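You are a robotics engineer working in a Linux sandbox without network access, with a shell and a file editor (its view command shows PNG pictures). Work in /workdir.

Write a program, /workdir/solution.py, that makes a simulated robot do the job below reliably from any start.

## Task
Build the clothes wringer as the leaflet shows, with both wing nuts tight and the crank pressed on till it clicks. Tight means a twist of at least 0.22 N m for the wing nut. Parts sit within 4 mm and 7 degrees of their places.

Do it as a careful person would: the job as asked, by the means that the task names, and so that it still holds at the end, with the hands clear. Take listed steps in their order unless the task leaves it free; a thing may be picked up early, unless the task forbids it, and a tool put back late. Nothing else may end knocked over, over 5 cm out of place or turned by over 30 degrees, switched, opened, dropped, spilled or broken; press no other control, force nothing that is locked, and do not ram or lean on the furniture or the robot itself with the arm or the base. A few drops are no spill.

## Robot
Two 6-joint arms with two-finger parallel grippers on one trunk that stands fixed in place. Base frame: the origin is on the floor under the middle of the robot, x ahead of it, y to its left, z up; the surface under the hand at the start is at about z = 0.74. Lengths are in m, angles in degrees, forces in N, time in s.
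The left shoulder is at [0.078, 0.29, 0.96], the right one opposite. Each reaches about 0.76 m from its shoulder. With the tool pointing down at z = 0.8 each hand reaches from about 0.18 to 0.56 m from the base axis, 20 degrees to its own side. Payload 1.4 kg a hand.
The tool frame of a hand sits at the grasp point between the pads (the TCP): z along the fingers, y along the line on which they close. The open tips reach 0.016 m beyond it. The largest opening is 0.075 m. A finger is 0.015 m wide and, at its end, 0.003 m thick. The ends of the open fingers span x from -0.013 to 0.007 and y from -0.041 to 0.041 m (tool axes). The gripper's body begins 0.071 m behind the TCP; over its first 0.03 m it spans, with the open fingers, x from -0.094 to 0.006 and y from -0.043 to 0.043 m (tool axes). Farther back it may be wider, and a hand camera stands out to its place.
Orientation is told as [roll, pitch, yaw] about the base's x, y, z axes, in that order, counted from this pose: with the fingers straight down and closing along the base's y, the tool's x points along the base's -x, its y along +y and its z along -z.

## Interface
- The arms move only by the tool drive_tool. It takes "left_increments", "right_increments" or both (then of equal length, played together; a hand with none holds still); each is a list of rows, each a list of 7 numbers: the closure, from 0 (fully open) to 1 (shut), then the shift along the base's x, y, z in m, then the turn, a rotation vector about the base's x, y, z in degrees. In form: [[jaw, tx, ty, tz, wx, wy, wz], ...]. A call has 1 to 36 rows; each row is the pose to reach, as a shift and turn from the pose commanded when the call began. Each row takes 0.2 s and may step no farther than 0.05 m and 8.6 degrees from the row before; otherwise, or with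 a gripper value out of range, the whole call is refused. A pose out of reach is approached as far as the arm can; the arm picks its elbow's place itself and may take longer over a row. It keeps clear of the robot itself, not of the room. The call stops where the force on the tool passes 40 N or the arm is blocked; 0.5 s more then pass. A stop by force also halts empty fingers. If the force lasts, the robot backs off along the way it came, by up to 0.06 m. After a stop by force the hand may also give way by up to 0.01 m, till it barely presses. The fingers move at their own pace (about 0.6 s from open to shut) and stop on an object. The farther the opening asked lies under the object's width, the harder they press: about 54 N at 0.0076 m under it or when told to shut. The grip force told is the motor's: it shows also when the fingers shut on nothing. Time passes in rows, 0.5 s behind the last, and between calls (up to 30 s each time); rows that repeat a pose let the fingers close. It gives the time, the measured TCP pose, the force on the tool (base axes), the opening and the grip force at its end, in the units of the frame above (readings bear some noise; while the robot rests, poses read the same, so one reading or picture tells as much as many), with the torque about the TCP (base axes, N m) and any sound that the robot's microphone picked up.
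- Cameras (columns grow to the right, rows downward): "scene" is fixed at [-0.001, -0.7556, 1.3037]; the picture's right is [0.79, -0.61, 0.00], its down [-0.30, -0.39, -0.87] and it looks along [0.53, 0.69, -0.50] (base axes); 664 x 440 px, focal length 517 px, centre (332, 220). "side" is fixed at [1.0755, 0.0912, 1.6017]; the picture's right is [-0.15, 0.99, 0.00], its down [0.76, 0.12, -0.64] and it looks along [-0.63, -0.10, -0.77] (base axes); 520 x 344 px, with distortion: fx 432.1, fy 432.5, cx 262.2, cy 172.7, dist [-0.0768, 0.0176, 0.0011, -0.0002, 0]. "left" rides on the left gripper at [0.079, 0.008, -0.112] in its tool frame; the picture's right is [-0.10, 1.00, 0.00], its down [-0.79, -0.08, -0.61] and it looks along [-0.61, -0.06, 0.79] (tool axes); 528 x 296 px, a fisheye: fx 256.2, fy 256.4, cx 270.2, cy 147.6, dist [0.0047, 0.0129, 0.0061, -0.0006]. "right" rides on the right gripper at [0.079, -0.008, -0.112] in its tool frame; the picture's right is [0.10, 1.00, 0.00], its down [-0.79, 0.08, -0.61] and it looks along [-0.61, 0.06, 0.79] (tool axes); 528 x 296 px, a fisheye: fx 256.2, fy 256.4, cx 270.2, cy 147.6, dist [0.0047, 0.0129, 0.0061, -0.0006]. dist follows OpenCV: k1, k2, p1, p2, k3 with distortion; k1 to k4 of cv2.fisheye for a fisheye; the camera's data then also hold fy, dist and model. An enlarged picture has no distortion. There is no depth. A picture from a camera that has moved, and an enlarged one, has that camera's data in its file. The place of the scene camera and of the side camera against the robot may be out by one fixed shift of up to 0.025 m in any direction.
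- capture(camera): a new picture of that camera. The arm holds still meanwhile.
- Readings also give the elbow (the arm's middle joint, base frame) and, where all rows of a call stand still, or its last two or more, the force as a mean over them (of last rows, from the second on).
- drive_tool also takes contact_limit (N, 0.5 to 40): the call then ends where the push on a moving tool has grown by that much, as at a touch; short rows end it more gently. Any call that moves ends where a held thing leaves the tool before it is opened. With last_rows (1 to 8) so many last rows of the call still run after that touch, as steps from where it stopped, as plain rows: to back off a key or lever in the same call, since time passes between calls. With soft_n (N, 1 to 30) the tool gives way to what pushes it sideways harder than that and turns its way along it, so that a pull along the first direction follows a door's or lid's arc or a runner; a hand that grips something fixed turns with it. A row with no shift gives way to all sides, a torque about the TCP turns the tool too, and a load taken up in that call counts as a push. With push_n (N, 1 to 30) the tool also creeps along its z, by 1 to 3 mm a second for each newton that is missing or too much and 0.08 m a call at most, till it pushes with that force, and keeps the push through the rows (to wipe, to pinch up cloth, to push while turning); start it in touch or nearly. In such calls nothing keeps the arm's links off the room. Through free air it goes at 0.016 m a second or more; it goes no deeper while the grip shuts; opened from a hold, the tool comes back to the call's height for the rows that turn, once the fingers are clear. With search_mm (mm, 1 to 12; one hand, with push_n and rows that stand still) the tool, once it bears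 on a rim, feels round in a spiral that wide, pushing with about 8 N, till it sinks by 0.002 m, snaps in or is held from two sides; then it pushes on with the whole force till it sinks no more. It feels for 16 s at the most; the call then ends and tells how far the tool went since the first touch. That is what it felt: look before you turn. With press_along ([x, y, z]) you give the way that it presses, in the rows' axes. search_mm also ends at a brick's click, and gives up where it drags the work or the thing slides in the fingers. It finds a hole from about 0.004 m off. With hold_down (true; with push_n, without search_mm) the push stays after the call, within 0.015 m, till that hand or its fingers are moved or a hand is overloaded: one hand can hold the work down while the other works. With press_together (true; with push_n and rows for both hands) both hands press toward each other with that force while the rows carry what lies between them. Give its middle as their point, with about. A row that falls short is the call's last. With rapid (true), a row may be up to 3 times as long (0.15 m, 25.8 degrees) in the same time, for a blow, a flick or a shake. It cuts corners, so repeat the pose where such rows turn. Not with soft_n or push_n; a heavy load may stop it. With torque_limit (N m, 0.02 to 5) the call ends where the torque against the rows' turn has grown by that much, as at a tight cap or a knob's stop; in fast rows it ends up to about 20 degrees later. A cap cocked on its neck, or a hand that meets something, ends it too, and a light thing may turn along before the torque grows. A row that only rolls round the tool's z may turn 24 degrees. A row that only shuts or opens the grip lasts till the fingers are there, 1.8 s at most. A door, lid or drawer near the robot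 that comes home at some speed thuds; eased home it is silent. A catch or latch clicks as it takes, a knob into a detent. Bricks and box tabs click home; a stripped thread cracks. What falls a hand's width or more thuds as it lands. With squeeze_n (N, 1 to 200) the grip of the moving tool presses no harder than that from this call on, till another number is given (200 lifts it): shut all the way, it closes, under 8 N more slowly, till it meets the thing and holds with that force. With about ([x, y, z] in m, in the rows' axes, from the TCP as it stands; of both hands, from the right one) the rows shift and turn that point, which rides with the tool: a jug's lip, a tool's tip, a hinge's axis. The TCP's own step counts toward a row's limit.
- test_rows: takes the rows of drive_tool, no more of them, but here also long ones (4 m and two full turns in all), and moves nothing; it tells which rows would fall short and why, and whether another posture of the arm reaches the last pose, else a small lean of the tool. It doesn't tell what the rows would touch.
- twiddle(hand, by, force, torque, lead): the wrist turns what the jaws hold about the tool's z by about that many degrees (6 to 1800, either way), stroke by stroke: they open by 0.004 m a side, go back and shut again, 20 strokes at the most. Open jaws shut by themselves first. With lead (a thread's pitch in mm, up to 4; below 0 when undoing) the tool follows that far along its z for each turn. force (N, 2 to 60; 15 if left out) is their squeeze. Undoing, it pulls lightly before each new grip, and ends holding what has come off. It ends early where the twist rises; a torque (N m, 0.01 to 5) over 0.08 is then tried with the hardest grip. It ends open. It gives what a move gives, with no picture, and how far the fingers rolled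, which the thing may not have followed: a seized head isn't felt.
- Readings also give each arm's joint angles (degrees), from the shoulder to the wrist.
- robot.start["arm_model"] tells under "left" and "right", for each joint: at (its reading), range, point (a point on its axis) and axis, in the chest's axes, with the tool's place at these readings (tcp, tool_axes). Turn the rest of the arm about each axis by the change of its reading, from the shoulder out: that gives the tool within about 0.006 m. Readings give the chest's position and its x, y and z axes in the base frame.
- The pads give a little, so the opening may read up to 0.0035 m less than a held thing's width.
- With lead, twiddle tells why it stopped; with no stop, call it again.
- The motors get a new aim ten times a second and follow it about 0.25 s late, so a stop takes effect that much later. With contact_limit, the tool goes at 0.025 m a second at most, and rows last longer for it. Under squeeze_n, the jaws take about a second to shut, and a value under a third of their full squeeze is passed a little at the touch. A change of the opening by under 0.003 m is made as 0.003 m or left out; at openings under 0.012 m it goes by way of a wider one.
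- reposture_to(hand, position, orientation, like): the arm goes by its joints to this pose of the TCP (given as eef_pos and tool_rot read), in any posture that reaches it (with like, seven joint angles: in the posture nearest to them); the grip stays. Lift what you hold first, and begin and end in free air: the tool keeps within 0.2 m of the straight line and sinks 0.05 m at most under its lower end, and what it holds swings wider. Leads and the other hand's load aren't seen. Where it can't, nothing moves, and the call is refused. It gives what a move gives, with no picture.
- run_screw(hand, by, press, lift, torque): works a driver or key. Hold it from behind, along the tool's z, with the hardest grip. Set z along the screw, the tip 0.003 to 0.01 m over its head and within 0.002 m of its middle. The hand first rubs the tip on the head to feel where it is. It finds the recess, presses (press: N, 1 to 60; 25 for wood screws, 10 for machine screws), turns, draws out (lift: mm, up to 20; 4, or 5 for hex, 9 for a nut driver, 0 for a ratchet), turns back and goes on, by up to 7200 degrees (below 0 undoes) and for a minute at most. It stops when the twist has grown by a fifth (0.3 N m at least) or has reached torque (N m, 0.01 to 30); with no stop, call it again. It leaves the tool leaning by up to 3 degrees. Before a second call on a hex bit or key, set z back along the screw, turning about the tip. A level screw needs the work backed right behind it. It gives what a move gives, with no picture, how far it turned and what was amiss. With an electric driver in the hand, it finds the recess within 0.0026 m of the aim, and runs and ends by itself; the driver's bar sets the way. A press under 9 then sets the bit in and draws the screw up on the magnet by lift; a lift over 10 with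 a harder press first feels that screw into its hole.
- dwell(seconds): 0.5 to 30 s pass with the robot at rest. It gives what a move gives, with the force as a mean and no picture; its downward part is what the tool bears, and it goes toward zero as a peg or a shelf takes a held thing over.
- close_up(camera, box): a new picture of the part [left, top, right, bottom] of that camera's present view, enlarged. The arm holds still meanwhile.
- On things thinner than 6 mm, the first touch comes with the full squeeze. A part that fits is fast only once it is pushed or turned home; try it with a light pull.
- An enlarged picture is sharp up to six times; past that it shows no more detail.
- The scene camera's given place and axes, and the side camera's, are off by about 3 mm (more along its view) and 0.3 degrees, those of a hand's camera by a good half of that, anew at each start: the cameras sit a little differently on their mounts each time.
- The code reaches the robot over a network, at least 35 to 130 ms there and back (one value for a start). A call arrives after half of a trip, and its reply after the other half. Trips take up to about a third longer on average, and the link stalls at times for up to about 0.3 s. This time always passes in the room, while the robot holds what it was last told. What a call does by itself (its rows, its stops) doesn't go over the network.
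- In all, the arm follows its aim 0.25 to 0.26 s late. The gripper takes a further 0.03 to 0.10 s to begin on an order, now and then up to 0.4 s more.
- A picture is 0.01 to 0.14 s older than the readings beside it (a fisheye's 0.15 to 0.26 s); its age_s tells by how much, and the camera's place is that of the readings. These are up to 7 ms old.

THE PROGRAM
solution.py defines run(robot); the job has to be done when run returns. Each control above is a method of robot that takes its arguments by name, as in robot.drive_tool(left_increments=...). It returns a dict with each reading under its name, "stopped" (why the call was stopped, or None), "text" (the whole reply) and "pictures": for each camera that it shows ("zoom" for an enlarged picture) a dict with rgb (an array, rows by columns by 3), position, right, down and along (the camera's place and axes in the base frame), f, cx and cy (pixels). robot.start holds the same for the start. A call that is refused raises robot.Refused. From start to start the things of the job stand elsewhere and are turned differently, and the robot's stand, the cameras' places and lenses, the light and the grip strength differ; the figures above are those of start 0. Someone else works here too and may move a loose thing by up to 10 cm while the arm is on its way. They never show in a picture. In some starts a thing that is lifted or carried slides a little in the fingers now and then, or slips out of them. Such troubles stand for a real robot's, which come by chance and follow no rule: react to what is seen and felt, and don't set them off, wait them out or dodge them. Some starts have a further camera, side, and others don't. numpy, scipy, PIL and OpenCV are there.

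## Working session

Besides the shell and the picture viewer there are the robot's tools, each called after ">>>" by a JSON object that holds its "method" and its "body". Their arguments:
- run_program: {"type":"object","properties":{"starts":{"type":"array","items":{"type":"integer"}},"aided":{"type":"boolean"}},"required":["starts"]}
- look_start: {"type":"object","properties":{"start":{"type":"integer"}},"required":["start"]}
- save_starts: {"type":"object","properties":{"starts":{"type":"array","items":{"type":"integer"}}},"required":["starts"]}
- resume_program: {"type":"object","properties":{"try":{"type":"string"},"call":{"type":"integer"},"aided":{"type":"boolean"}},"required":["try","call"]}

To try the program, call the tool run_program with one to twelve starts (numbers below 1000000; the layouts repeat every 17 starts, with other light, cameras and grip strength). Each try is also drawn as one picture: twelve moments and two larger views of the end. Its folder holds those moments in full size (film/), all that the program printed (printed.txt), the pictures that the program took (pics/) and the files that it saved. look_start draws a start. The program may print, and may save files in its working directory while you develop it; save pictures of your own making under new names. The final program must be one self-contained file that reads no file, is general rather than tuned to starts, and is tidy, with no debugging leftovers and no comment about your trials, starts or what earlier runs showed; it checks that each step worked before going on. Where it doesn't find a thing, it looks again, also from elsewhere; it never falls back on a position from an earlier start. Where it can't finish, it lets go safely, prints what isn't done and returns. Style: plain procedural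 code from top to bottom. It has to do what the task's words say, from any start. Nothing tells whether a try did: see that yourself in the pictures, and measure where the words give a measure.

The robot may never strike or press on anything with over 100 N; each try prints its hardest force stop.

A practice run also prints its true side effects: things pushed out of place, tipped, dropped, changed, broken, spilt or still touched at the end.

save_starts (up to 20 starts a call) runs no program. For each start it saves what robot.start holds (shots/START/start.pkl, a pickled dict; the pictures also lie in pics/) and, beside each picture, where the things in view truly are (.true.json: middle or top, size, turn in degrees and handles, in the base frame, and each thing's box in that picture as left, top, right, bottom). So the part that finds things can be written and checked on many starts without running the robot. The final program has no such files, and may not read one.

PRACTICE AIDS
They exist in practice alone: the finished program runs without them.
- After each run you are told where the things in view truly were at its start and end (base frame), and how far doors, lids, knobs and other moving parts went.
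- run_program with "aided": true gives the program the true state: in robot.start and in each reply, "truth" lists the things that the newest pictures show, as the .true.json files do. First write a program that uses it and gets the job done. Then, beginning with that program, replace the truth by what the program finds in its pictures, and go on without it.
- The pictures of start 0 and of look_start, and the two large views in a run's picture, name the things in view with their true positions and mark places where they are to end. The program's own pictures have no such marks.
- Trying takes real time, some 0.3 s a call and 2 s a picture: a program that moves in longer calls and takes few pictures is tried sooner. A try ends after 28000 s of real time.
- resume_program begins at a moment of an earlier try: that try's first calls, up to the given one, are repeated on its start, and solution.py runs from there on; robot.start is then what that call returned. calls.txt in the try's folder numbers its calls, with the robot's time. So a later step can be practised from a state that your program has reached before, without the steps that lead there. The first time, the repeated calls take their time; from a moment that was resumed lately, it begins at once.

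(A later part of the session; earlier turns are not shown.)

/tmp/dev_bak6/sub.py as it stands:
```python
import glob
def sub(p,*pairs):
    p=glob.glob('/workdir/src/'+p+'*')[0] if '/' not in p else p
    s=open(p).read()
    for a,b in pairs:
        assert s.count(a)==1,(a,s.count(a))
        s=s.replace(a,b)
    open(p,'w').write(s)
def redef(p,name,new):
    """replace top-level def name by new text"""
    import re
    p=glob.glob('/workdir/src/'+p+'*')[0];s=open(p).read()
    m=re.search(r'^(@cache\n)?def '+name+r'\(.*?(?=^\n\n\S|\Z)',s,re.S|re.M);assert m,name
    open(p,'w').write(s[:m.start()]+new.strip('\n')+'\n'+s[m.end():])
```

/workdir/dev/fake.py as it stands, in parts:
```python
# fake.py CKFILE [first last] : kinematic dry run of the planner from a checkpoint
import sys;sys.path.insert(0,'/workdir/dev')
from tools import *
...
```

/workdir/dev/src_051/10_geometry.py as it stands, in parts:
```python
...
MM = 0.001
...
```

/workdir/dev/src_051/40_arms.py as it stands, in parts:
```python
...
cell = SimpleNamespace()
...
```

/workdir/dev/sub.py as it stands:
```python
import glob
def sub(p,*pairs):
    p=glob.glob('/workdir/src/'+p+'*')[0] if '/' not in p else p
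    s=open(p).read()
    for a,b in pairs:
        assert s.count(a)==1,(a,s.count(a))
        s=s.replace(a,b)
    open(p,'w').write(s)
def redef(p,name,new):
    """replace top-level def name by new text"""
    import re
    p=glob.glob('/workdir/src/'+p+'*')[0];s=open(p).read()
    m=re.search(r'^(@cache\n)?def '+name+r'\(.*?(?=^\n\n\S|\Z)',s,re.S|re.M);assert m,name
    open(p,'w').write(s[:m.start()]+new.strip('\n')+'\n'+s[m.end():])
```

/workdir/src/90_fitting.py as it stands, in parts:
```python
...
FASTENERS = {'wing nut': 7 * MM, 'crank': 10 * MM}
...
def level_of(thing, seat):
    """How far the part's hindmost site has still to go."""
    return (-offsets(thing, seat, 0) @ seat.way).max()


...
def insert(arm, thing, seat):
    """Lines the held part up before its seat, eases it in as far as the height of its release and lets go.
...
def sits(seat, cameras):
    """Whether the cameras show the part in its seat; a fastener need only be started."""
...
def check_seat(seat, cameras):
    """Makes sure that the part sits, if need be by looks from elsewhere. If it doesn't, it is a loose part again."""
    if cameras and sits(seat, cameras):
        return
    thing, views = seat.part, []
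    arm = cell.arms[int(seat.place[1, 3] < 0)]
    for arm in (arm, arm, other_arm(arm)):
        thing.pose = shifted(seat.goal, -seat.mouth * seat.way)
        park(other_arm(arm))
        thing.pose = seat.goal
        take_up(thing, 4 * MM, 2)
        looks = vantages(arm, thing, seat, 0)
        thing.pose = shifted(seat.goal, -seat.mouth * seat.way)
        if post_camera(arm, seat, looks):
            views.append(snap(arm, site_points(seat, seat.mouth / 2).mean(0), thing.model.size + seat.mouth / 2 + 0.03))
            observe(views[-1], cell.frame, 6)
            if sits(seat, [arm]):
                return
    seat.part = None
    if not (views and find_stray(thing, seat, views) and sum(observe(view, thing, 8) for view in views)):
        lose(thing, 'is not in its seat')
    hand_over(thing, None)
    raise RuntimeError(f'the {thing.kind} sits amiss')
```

View /workdir/v/s.png

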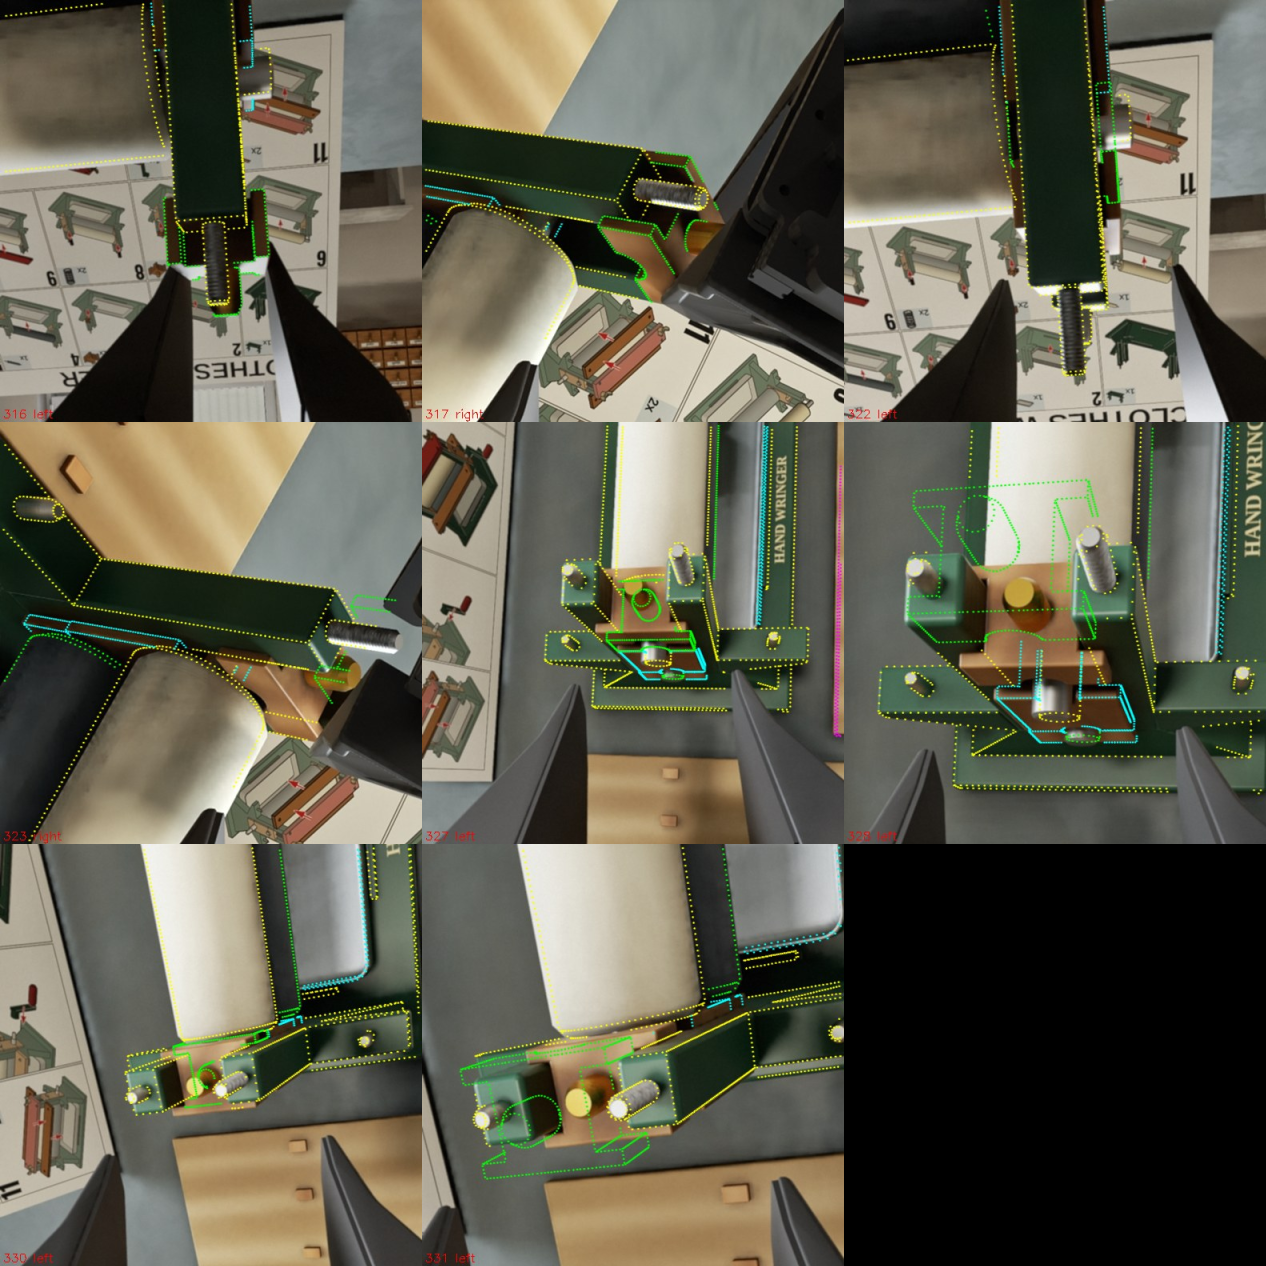

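```bash
cd /workdir; python3 - <<'E'
import sys; sys.path.insert(0,'/workdir/dev')
from sub import *
sub('90',('''    thing, views = seat.part, []
    arm = cell.arms''','''    thing, views, times_high = seat.part, [], 0
    arm = cell.arms'''),
('''            if sits(seat, [arm]):
                return
    seat.part = None
''','''            if sits(seat, [arm]):
                return
            times_high += level_of(thing, seat) > FASTENERS.get(seat.kind, 5 * MM) + 4 * MM
        if times_high > 1:
            break
    seat.part = None
'''))
E
awk -F'[][ ]' '($2>=292 && $2<=345) || /^pinned/' runs/052_start92/out.txt | grep -v "fit . frame" | cut -c1-130 | head -70
```

```text
[294 522s]  fit l pinned bearing 0.67 n203 x0 e50 [-0.4  0.  -0.2] [-0.  -0.8 -0.3]
[296 525s]  fit l pinned bearing 0.63 n119 x2 e24 [-0.5 -0.2 -1. ] [ 0.   0.2 -0. ]
[298 527s]  fit l pinned bearing 0.61 n58 x35 e-0 [ 0.2  0.3 -3.6] [-0.1 -0.   0.2]
[298 527s]  fit l pinned bearing 0.37 n142 x17 e-13 BOLD [  3.2 -10.5  20.6] [  1.4   5.3 -11.1]
pinned bearing: the pinned bearing is not where it was
[299 530s] RECOVER
[303 535s] SEARCH pinned bearing
[309 554s] TAKE l pinned bearing [-129.6  -34.8   23.9] w27 tilt50 yaw10 [11.  0. 16.]
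[312 560s]  fit l pinned bearing 0.68 n188 x0 e50 [ 0.7  0.5 -0.1] [-0.2 -0.3 -0.3]
[314 562s]  fit l pinned bearing 0.59 n111 x0 e19 [-0.4  0.2 -0.1] [ 0.1 -0.   0.2]
[314 562s]  fit l pinned bearing 0.59 n135 x0 e23 BOLD [-0.2  0.2  0. ] [ 1.1 -1.6  1.2]
[316 565s]  fit l pinned bearing 0.56 n59 x35 e-4 [ 0.2  0.3 -3.5] [-0.  0.  0.]
[316 565s]  fit l pinned bearing 0.36 n143 x20 e-15 BOLD [ 0.9 -8.3 25.2] [-0.1  2.3 -7.2]
pinned bearing: the pinned bearing is not where it was
[317 568s] RECOVER
[321 573s] SEARCH pinned bearing
[327 591s] TAKE l pinned bearing [-129.5  -34.6   23.5] w27 tilt50 yaw10 [11.  0. 16.]
[330 597s]  fit l pinned bearing 0.64 n199 x0 e45 [0.6 0.7 0.5] [-0.3 -0.  -0.1]
[332 599s]  fit l pinned bearing 0.60 n100 x0 e18 [-0.7  0.  -0.1] [ 0.1 -0.   0.1]
[332 599s]  fit l pinned bearing 0.60 n102 x0 e18 BOLD [-1.4 -0.2  0. ] [-0.6 -0.  -0.5]
[334 602s]  fit l pinned bearing 0.55 n73 x47 e-6 [-0.2  3.7 -1.5] [0.3 0.1 0.3]
[334 602s]  fit l pinned bearing 0.37 n118 x16 e-11 BOLD [-1.3 -9.4 20.4] [  1.7   3.1 -10.9]
pinned bearing: the pinned bearing is not where it was
[335 605s] RECOVER
[339 610s] SEARCH pinned bearing
[344 621s] TAKE r pinned bearing [-129.5  -34.5   23.6] w27 tilt10 yaw12 [-11.   0.  16.]
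```

```bash
cd /workdir && ls src dev runs && wc -l src/*.py && du -sh /workdir
```

```text
dev:
arm_err.py
arm_fit.py
armerr.pkl
build.py
cal_big.py
cal_board.py
cal_frame.py
cal_frame2.py
cal_pan.py
cal_small.py
cal_spring.py
cal_spring2.py
dims.py
dims2.py
dry.sh
e1.py
e2.py
e3.py
e4.py
e5.py
ex.py
fake.py
fake2.py
fing.py
fing2.py
fk.py
frameP.pkl
hook.py
hook2.py
ins.py
kin.py
kin_.py
lg.sh
ov.py
play.py
prune.py
se.py
sheet.py
sl.py
src_046
src_048
src_049
src_051
src_pre047
ss.py
st.py
stat.py
sub.py
sv.py
t1.py
t10.py
t11.py
t12.py
t13.py
t14.py
t15.py
t16.py
t17.py
t18.py
t19.py
t2.py
t20.py
t21.py
t22.py
t23.py
t24.py
t25.py
t3.py
t4.py
t5.py
t6.py
t7.py
t8.py
t9.py
tools.py
tri.py
x1.py
x2.py
x3.py
x4.py
x5.py
x6.py
x7.py
x8.py
x9.py

runs:
002_start0
003_start0
004_start0
005_start0
005_start6
006_start14
007_start1
008_start1
009_start1
010_start15
010_start2
010_start6
010_start7
010_start8
010_start9
011_start0
012_start0
013_start0
014_start0
015_start0
016_start0
017_start0
018_start0
019_start0
020_start0
021_start0
022_start0
023_start0
024_start0
025_start0
026_start0
027_start0
028_start0
029_start0
030_start0
031_start0
032_start0
033_start0
034_start0
035_start0
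036_start0
037_start0
038_start2
038_start4
038_start9
039_start2
040_start2
041_start17
041_start18
041_start19
041_start23
041_start25
041_start26
042_start34
042_start35
042_start36
042_start37
042_start38
042_start39
042_start40
042_start41
042_start42
042_start43
043_start34
044_start34
045_start34
049_start61
049_start63
049_start66
049_start69
049_start70
049_start72
049_start76
049_start81
049_start82
049_start84
049_start90
049_start94
050_start61
050_start63
050_start66
050_start69
050_start70
050_start72
050_start76
050_start81
050_start82
050_start84
050_start90
050_start94
052_start102
052_start71
052_start74
052_start75
052_start79
052_start80
052_start83
052_start85
052_start88
052_start91
052_start92
052_start96

src:
10_geometry.py
20_models.py
30_vision.py
40_arms.py
50_motion.py
60_sight.py
65_search.py
70_survey.py
75_grips.py
80_seats.py
85_handling.py
88_nuts.py
89_crank.py
90_fitting.py
95_job.py
   203 src/10_geometry.py
   156 src/20_models.py
   208 src/30_vision.py
   205 src/40_arms.py
   274 src/50_motion.py
   185 src/60_sight.py
   261 src/65_search.py
   140 src/70_survey.py
   309 src/75_grips.py
    47 src/80_seats.py
   265 src/85_handling.py
   115 src/88_nuts.py
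    92 src/89_crank.py
   288 src/90_fitting.py
   100 src/95_job.py
  2848 total
3.2G	/workdir
```

```bash
cd /workdir && cat src/85_handling.py
```

```text
# ---------------------------------------------------------------- taking and passing on

def middle_of(thing):
    return apply(place_of(thing), thing.model.centre)


def in_fingers(thing):
    return thing.holder in cell.arms and thing.holder.width > max(thing.width - 5 * MM, 0.6 * MM)


def lose(thing, why):
    """Gives up on a part's pose, to look for the part anew, unless a hand still has it."""
    if not in_fingers(thing):
        forget(thing)
    raise RuntimeError(f'the {thing.kind} {why}')


def likeness(view, thing, model, place):
    screens = bodies_of(other for other in cell.things if other is not thing)
    fit = register(view, (model, place), middle_of(thing), spread_of(4 * MM, 3), screens, 2)
    return fit.count * (fit.score - 0.2)


def find_spin(view, thing):
    """Gives a spring the coil whose spin about its axis fits its close views best."""
    thing.spins += [likeness(view, thing, coil, thing.pose) for coil in COILS]
    thing.model = COILS[np.argmax(2 * thing.spins + np.roll(thing.spins, 1) + np.roll(thing.spins, -1))]


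def find_side(view, thing):
    """Finds out on which wing a nut rests, or which way up a bottom bearing is; these look much alike."""
    turns = [turn(Z, 38), turn(Z, -38)] if thing.kind == 'wing nut' else [about(pose(thing.model.centre), turn(X, 180))]
    place = max((thing.pose @ motion for motion in turns), key=lambda place: likeness(view, thing, thing.model, place))
    if likeness(view, thing, thing.model, place) > likeness(view, thing, thing.model, thing.pose) + 5:
        thing.pose = place


def look_at_grip(arm, thing):
    """Looks at the part where the fingers are, or are going. Tells whether it is there."""
    if thing.kind in SMALL_PARTS:
        view = snap(arm, middle_of(thing), 0.05)
    else:
        view = snap(arm, apply(true_pose(arm), 0.02 * Z), 0.08 if thing.kind == 'crank' else 0.2)
    if thing.kind == 'spring' and thing.holder is None:
        find_spin(view, thing)
    if thing.kind in ('wing nut', 'bottom bearing') and thing.holder is None:
        find_side(view, thing)
    return observe(view, thing)


def open_jaws(arm, tool, width):
    """Opens the jaws beyond a width, as far as they would have room at a pose."""
    def room(opening):
        return clearance(gripper(opening), tool[None], surroundings(arm))[0]

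    opening = width + 2 * SLACK + MM
    while opening < width + 0.022 and room(opening + 3 * MM) > min(2.5 * MM, room(opening) + 0.5 * MM):
        opening += 3 * MM
    set_jaws(arm, opening)


def way_in(arm, tool):
    """The shift, in tool axes, from which the open hand best comes to a pose: in its fingers' plane, with most room."""
    up = unit(tool[2, :3] * (1, 0, 1))
    shifts = [length * way for length in (0.07, 0.05) for way in (-Z, unit(up - Z), up)]
    merits = []
    for shift in shifts:
        postures = postures_for(arm, tool @ pose(np.outer((1, 0.75, 0.5, 0.25), shift)))
        room = np.minimum(room_along(arm, postures), (0.01, 0.007, 0.004, 0.003))
        merits.append(room.sum() + MM * min(leeway(postures).min() - 2, 0) - 0.3 * MM * len(merits))
    return shifts[np.argmax(merits)]


def take(arm, thing, grip):
    """Brings the open hand to a grip on a part, looking at the part on the way, and shuts it.

    It stops short if the part turns out to lie so differently that the grip has to be chosen anew. Tells whether it took it.
    """
    def tool(share):
        return place_of(thing) @ grip.poses[0] @ pose(share * back)

    width, back = grip.widths[0], -Z
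    arm.tried.append(tool(0))
    open_jaws(arm, tool(0), width)
    back = way_in(arm, tool(0))
    travel(arm, tool(1))
    if thing.holder in cell.arms:
        take_up(thing, 1.5 * MM, 1)
    else:
        take_up(thing, 4 * MM, 3 if thing.kind in SMALL_PARTS else (0.5, 0.5, 1.5))
    for share, pace, leave in ((0.028 / np.linalg.norm(back), 0.012, 0.02), (0, 0.007, 0.012), (0, 0.007, 0.006)):
        aimed = tool(0)
        if not look_at_grip(arm, thing) and not hidden_from(arm, thing):
            draw_back(arm)
            lose(thing, 'is not where it was')
        length, angle = gap(tool(0), aimed)
        if length > leave or angle > 800 * leave:
            draw_back(arm)
            return False
        if gap(true_pose(arm), tool(share))[0] > 1.5 * MM:
            glide(arm, tool(share), pace=pace)
    shift, spin = difference(inverse(tool(0)) @ true_pose(arm), np.eye(4))
    set_jaws(arm, 0)
    if not width - 4.5 * MM < arm.width < width + 3 * MM or arm.width < 0.6 * MM:
        found = arm.width
        let_go(arm, found)
        lose(thing, f'was missed by the fingers, which shut to {found / MM:.0f} mm')
    thing.holder, thing.width, thing.borne = arm, width, 0.0
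    thing.pose = thing.as_taken = inverse(grip.poses[0] @ pose(shift * (1, 0, 1), rot(spin * Y)))
    return True


def let_go(arm, width):
    """Opens the jaws and draws back. Jaws that have shut on nothing stay shut, or they might spread inside something."""
    if width > 0.6 * MM:
        open_jaws(arm, true_pose(arm), width)
    draw_back(arm)
    if finger_room(arm) < 4 * MM:
        draw_back(arm)


def finger_room(arm):
    return clearance(gripper(arm.width)[:2], true_pose(arm)[None], surroundings(arm))[0]


def draw_back(arm):
    """Draws the hand back in its fingers' plane, by the roomiest of some straight ways, until it is clear.

    The wrist may rise on the way, where the robot's platform is behind it.
    """
    tool = true_pose(arm)
    back, side, options, steps = -tool[:3, 2], tool[:3, 0], [], np.arange(1, 13)
    ways = unit(np.array([back, Z + back, Z, Z - X, back - X, -X, back + side, back - side]))
    ways -= np.outer(ways @ tool[:3, 1], tool[:3, 1])
    for way in unit(ways[np.linalg.norm(ways, axis=1) > 0.6]):
        for rising in (0, 1.2, 2.5):
            run = moved(tool, np.outer(0.008 * steps, way), np.outer(rising * steps, np.cross(back, Z)))
            postures = postures_for(arm, run)
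            room = np.minimum(room_along(arm, postures), 4 * clearance(gripper(arm.width), run, [(STAND, np.eye(4))]))
            room += 3 * MM * (leeway(postures) - 1).clip(None, 0)
            for count in steps[2:]:
                tightness = ((room[:count] - 5 * MM).clip(None, 0) ** 2).sum() / MM
                options.append((tightness + 8 * max(0.013 - room[count - 1], 0) + 2 * MM * count + 0.015 * rising, run[count - 1]))
    glide(arm, min(options, key=lambda option: option[0])[1], pace=0.008)


def hidden_from(arm, thing):
    """Whether the fingers and other things hide most of a part from the hand's camera."""
    screens = bodies_of(other for other in cell.things if other is not thing) + cell.fixtures + arm_bodies(arm)[:2]
    return screened(screens, eye_of(arm), apply(place_of(thing), thing.model.points[::5])).mean() > 0.45


def check_hold(arm, thing):
    """Makes sure that the part is in the hand, and measures how it sits there. One that can't be made out is laid down."""
    if not in_fingers(thing):
        lose(thing, 'has slipped out of the fingers')
    cell.subject = thing
    for thing.pose, scale in ((thing.pose, 1), (thing.pose, 4), (thing.as_taken, 2)):
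        set_doubt(SUBJECT_ERRORS, scale ** 2 * spread_of((1.5 * MM, 0.5 * MM, 1.5 * MM), (1, 4, 1), thing.pose[:3, :3].T))
        if hidden_from(arm, thing) or look_at_grip(arm, thing):
            return
    put_away(arm, thing)
    lose(thing, 'is not seen in the hand')


def guiding_seat(thing):
    """The seat in whose guides a part is, if there is one."""
    for seat in cell.seats:
        if seat.kind == thing.kind:
            offset = offsets(thing, seat, 0).mean(0)
            if np.linalg.norm(across(seat, offset)) < 0.02 and abs(offset @ seat.way) < seat.mouth:
                return seat
    return None


def pull_free(arm, thing):
    """Draws a held part some way out of the guides in which it is. If it is stuck there, the hand lets go of it."""
    seat, start = guiding_seat(thing), true_pose(arm)
    if seat is not None:
        work(arm, [shifted(start, -0.025 * cell.frame.pose[:3, :3] @ seat.way)] * 2, 0.006)
        relax(arm)
        if in_fingers(thing) and gap(true_pose(arm), start)[0] < 0.01:
            hand_over(thing, None)
            let_go(arm, thing.width)
            raise RuntimeError(f'the {thing.kind} is stuck in its guides')


def pick_up(arm, thing, grip):
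    park(other_arm(arm))
    if take(arm, thing, grip):
        thing.borne, thing.home = WEIGHTS.get(thing.kind, 0.0), place_of(thing)
        if guiding_seat(thing) is None:
            glide(arm, shifted(true_pose(arm), 0.04 * Z), pace=0.012)
        pull_free(arm, thing)
        check_hold(arm, thing)


def set_down(arm, thing, place):
    """Sets a small part down so that it touches the board before the jaws open."""
    sinking = apply(place, thing.model.corners)[:, 2].min() - cell.table - BOARD + 1.5 * MM
    park(other_arm(arm))
    travel(arm, shifted(place @ inverse(thing.pose), 0.02 * Z))
    check_hold(arm, thing)
    glide(arm, shifted(place @ inverse(thing.pose), -sinking * Z), pace=0.005)
    thing.pose, thing.holder = place, None
    let_go(arm, thing.width)
    thing.pose = resting(thing.kind, rot(Z, yaw_of(place)), place[:, 3], cell.table + BOARD)


def put_away(arm, thing, elsewhere=False):
    """Lays a held part down where it was taken from, or else as it hangs at the nearest free spot of the table.

    Elsewhere means turned and nearer to the arm, so that other grips come into reach.
    """
    pull_free(arm, thing)
    movers, tool = gripper(arm.width + 0.02) + [(thing.model, thing.pose)], true_pose(arm)
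    level = tool[2, 3] - height_of(movers, tool[None])[0] + cell.table + BOARD + 3 * MM
    spots = block(np.arange(0.3, 0.52, 0.04), np.arange(-0.56, 0.6, 0.04), (level,))
    tools = np.vstack([pose(spots, rotation) for rotation in turned([tool[:3, :3]], -90, 91, 30)])
    tools = tools[(leeway(postures_for(arm, tools)) > 3) & ((tools @ thing.pose)[:, 0] @ (*thing.model.centre, 1) > near_limit())]
    tools = tools[clearance(movers, tools, surroundings(arm), 0.02) > 0.015]
    homes = shifted(thing.home @ symmetries(thing.kind), MM * Z)
    costs = costs_at(arm, grip_on(thing), homes, obstacles_for(thing), cell.table)[0]
    homes = homes[likely(costs, 2 * (thing.home[2, 3] < cell.table + 0.06 and not elsewhere))] @ inverse(thing.pose)
    if elsewhere:
        tool = moved(tool, (arm.foot - tool[:3, 3]) / 4, -90 * arm.side * Z)
    for goal in [*homes, *sorted(tools, key=lambda goal: np.dot(gap(goal, tool), (1, 0.002)))[:5]]:
        postures = route(arm, goal, 400)
        if postures is not None:
            travel(arm, goal, postures)
            hand_over(thing, None)
            return let_go(arm, thing.width)
    raise RuntimeError(f'there is no place to lay the {thing.kind} down')


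def pass_on(arm, thing, place, grip):
    taker, width = other_arm(arm), thing.width
    park(taker)
    travel(arm, place @ inverse(thing.pose))
    check_hold(arm, thing)
    if take(taker, thing, grip):
        thing.borne = WEIGHTS.get(thing.kind, 0.0)
        drive(taker, [taker.command])
        let_go(arm, width)
        park(arm)
        check_hold(taker, thing)


def carry_on(thing, seat):
    """Takes a held part one step nearer to its seat: into it, to the other hand, or down for a better grip."""
    arm, grip = thing.holder, grip_on(thing)
    (direct,), (seat.goal,), (seat.height,) = seat_costs(arm, thing, grip, seat)
    if direct > 6:
        onward = onward_costs(thing, seat)
        (staged,), stage = ways_by_stage(arm, thing, grip, onward)
        (passed,), meeting, takes = ways_by_hand(arm, thing, grip, onward)
        if passed < min(direct - 2, staged):
            return pass_on(arm, thing, meeting[0], takes[0])
        if staged < direct - 2:
            return set_down(arm, thing, stage[0])
    if direct == np.inf:
        return put_away(arm, thing, thing.kind in SMALL_PARTS)
    return insert(arm, thing, seat)
```

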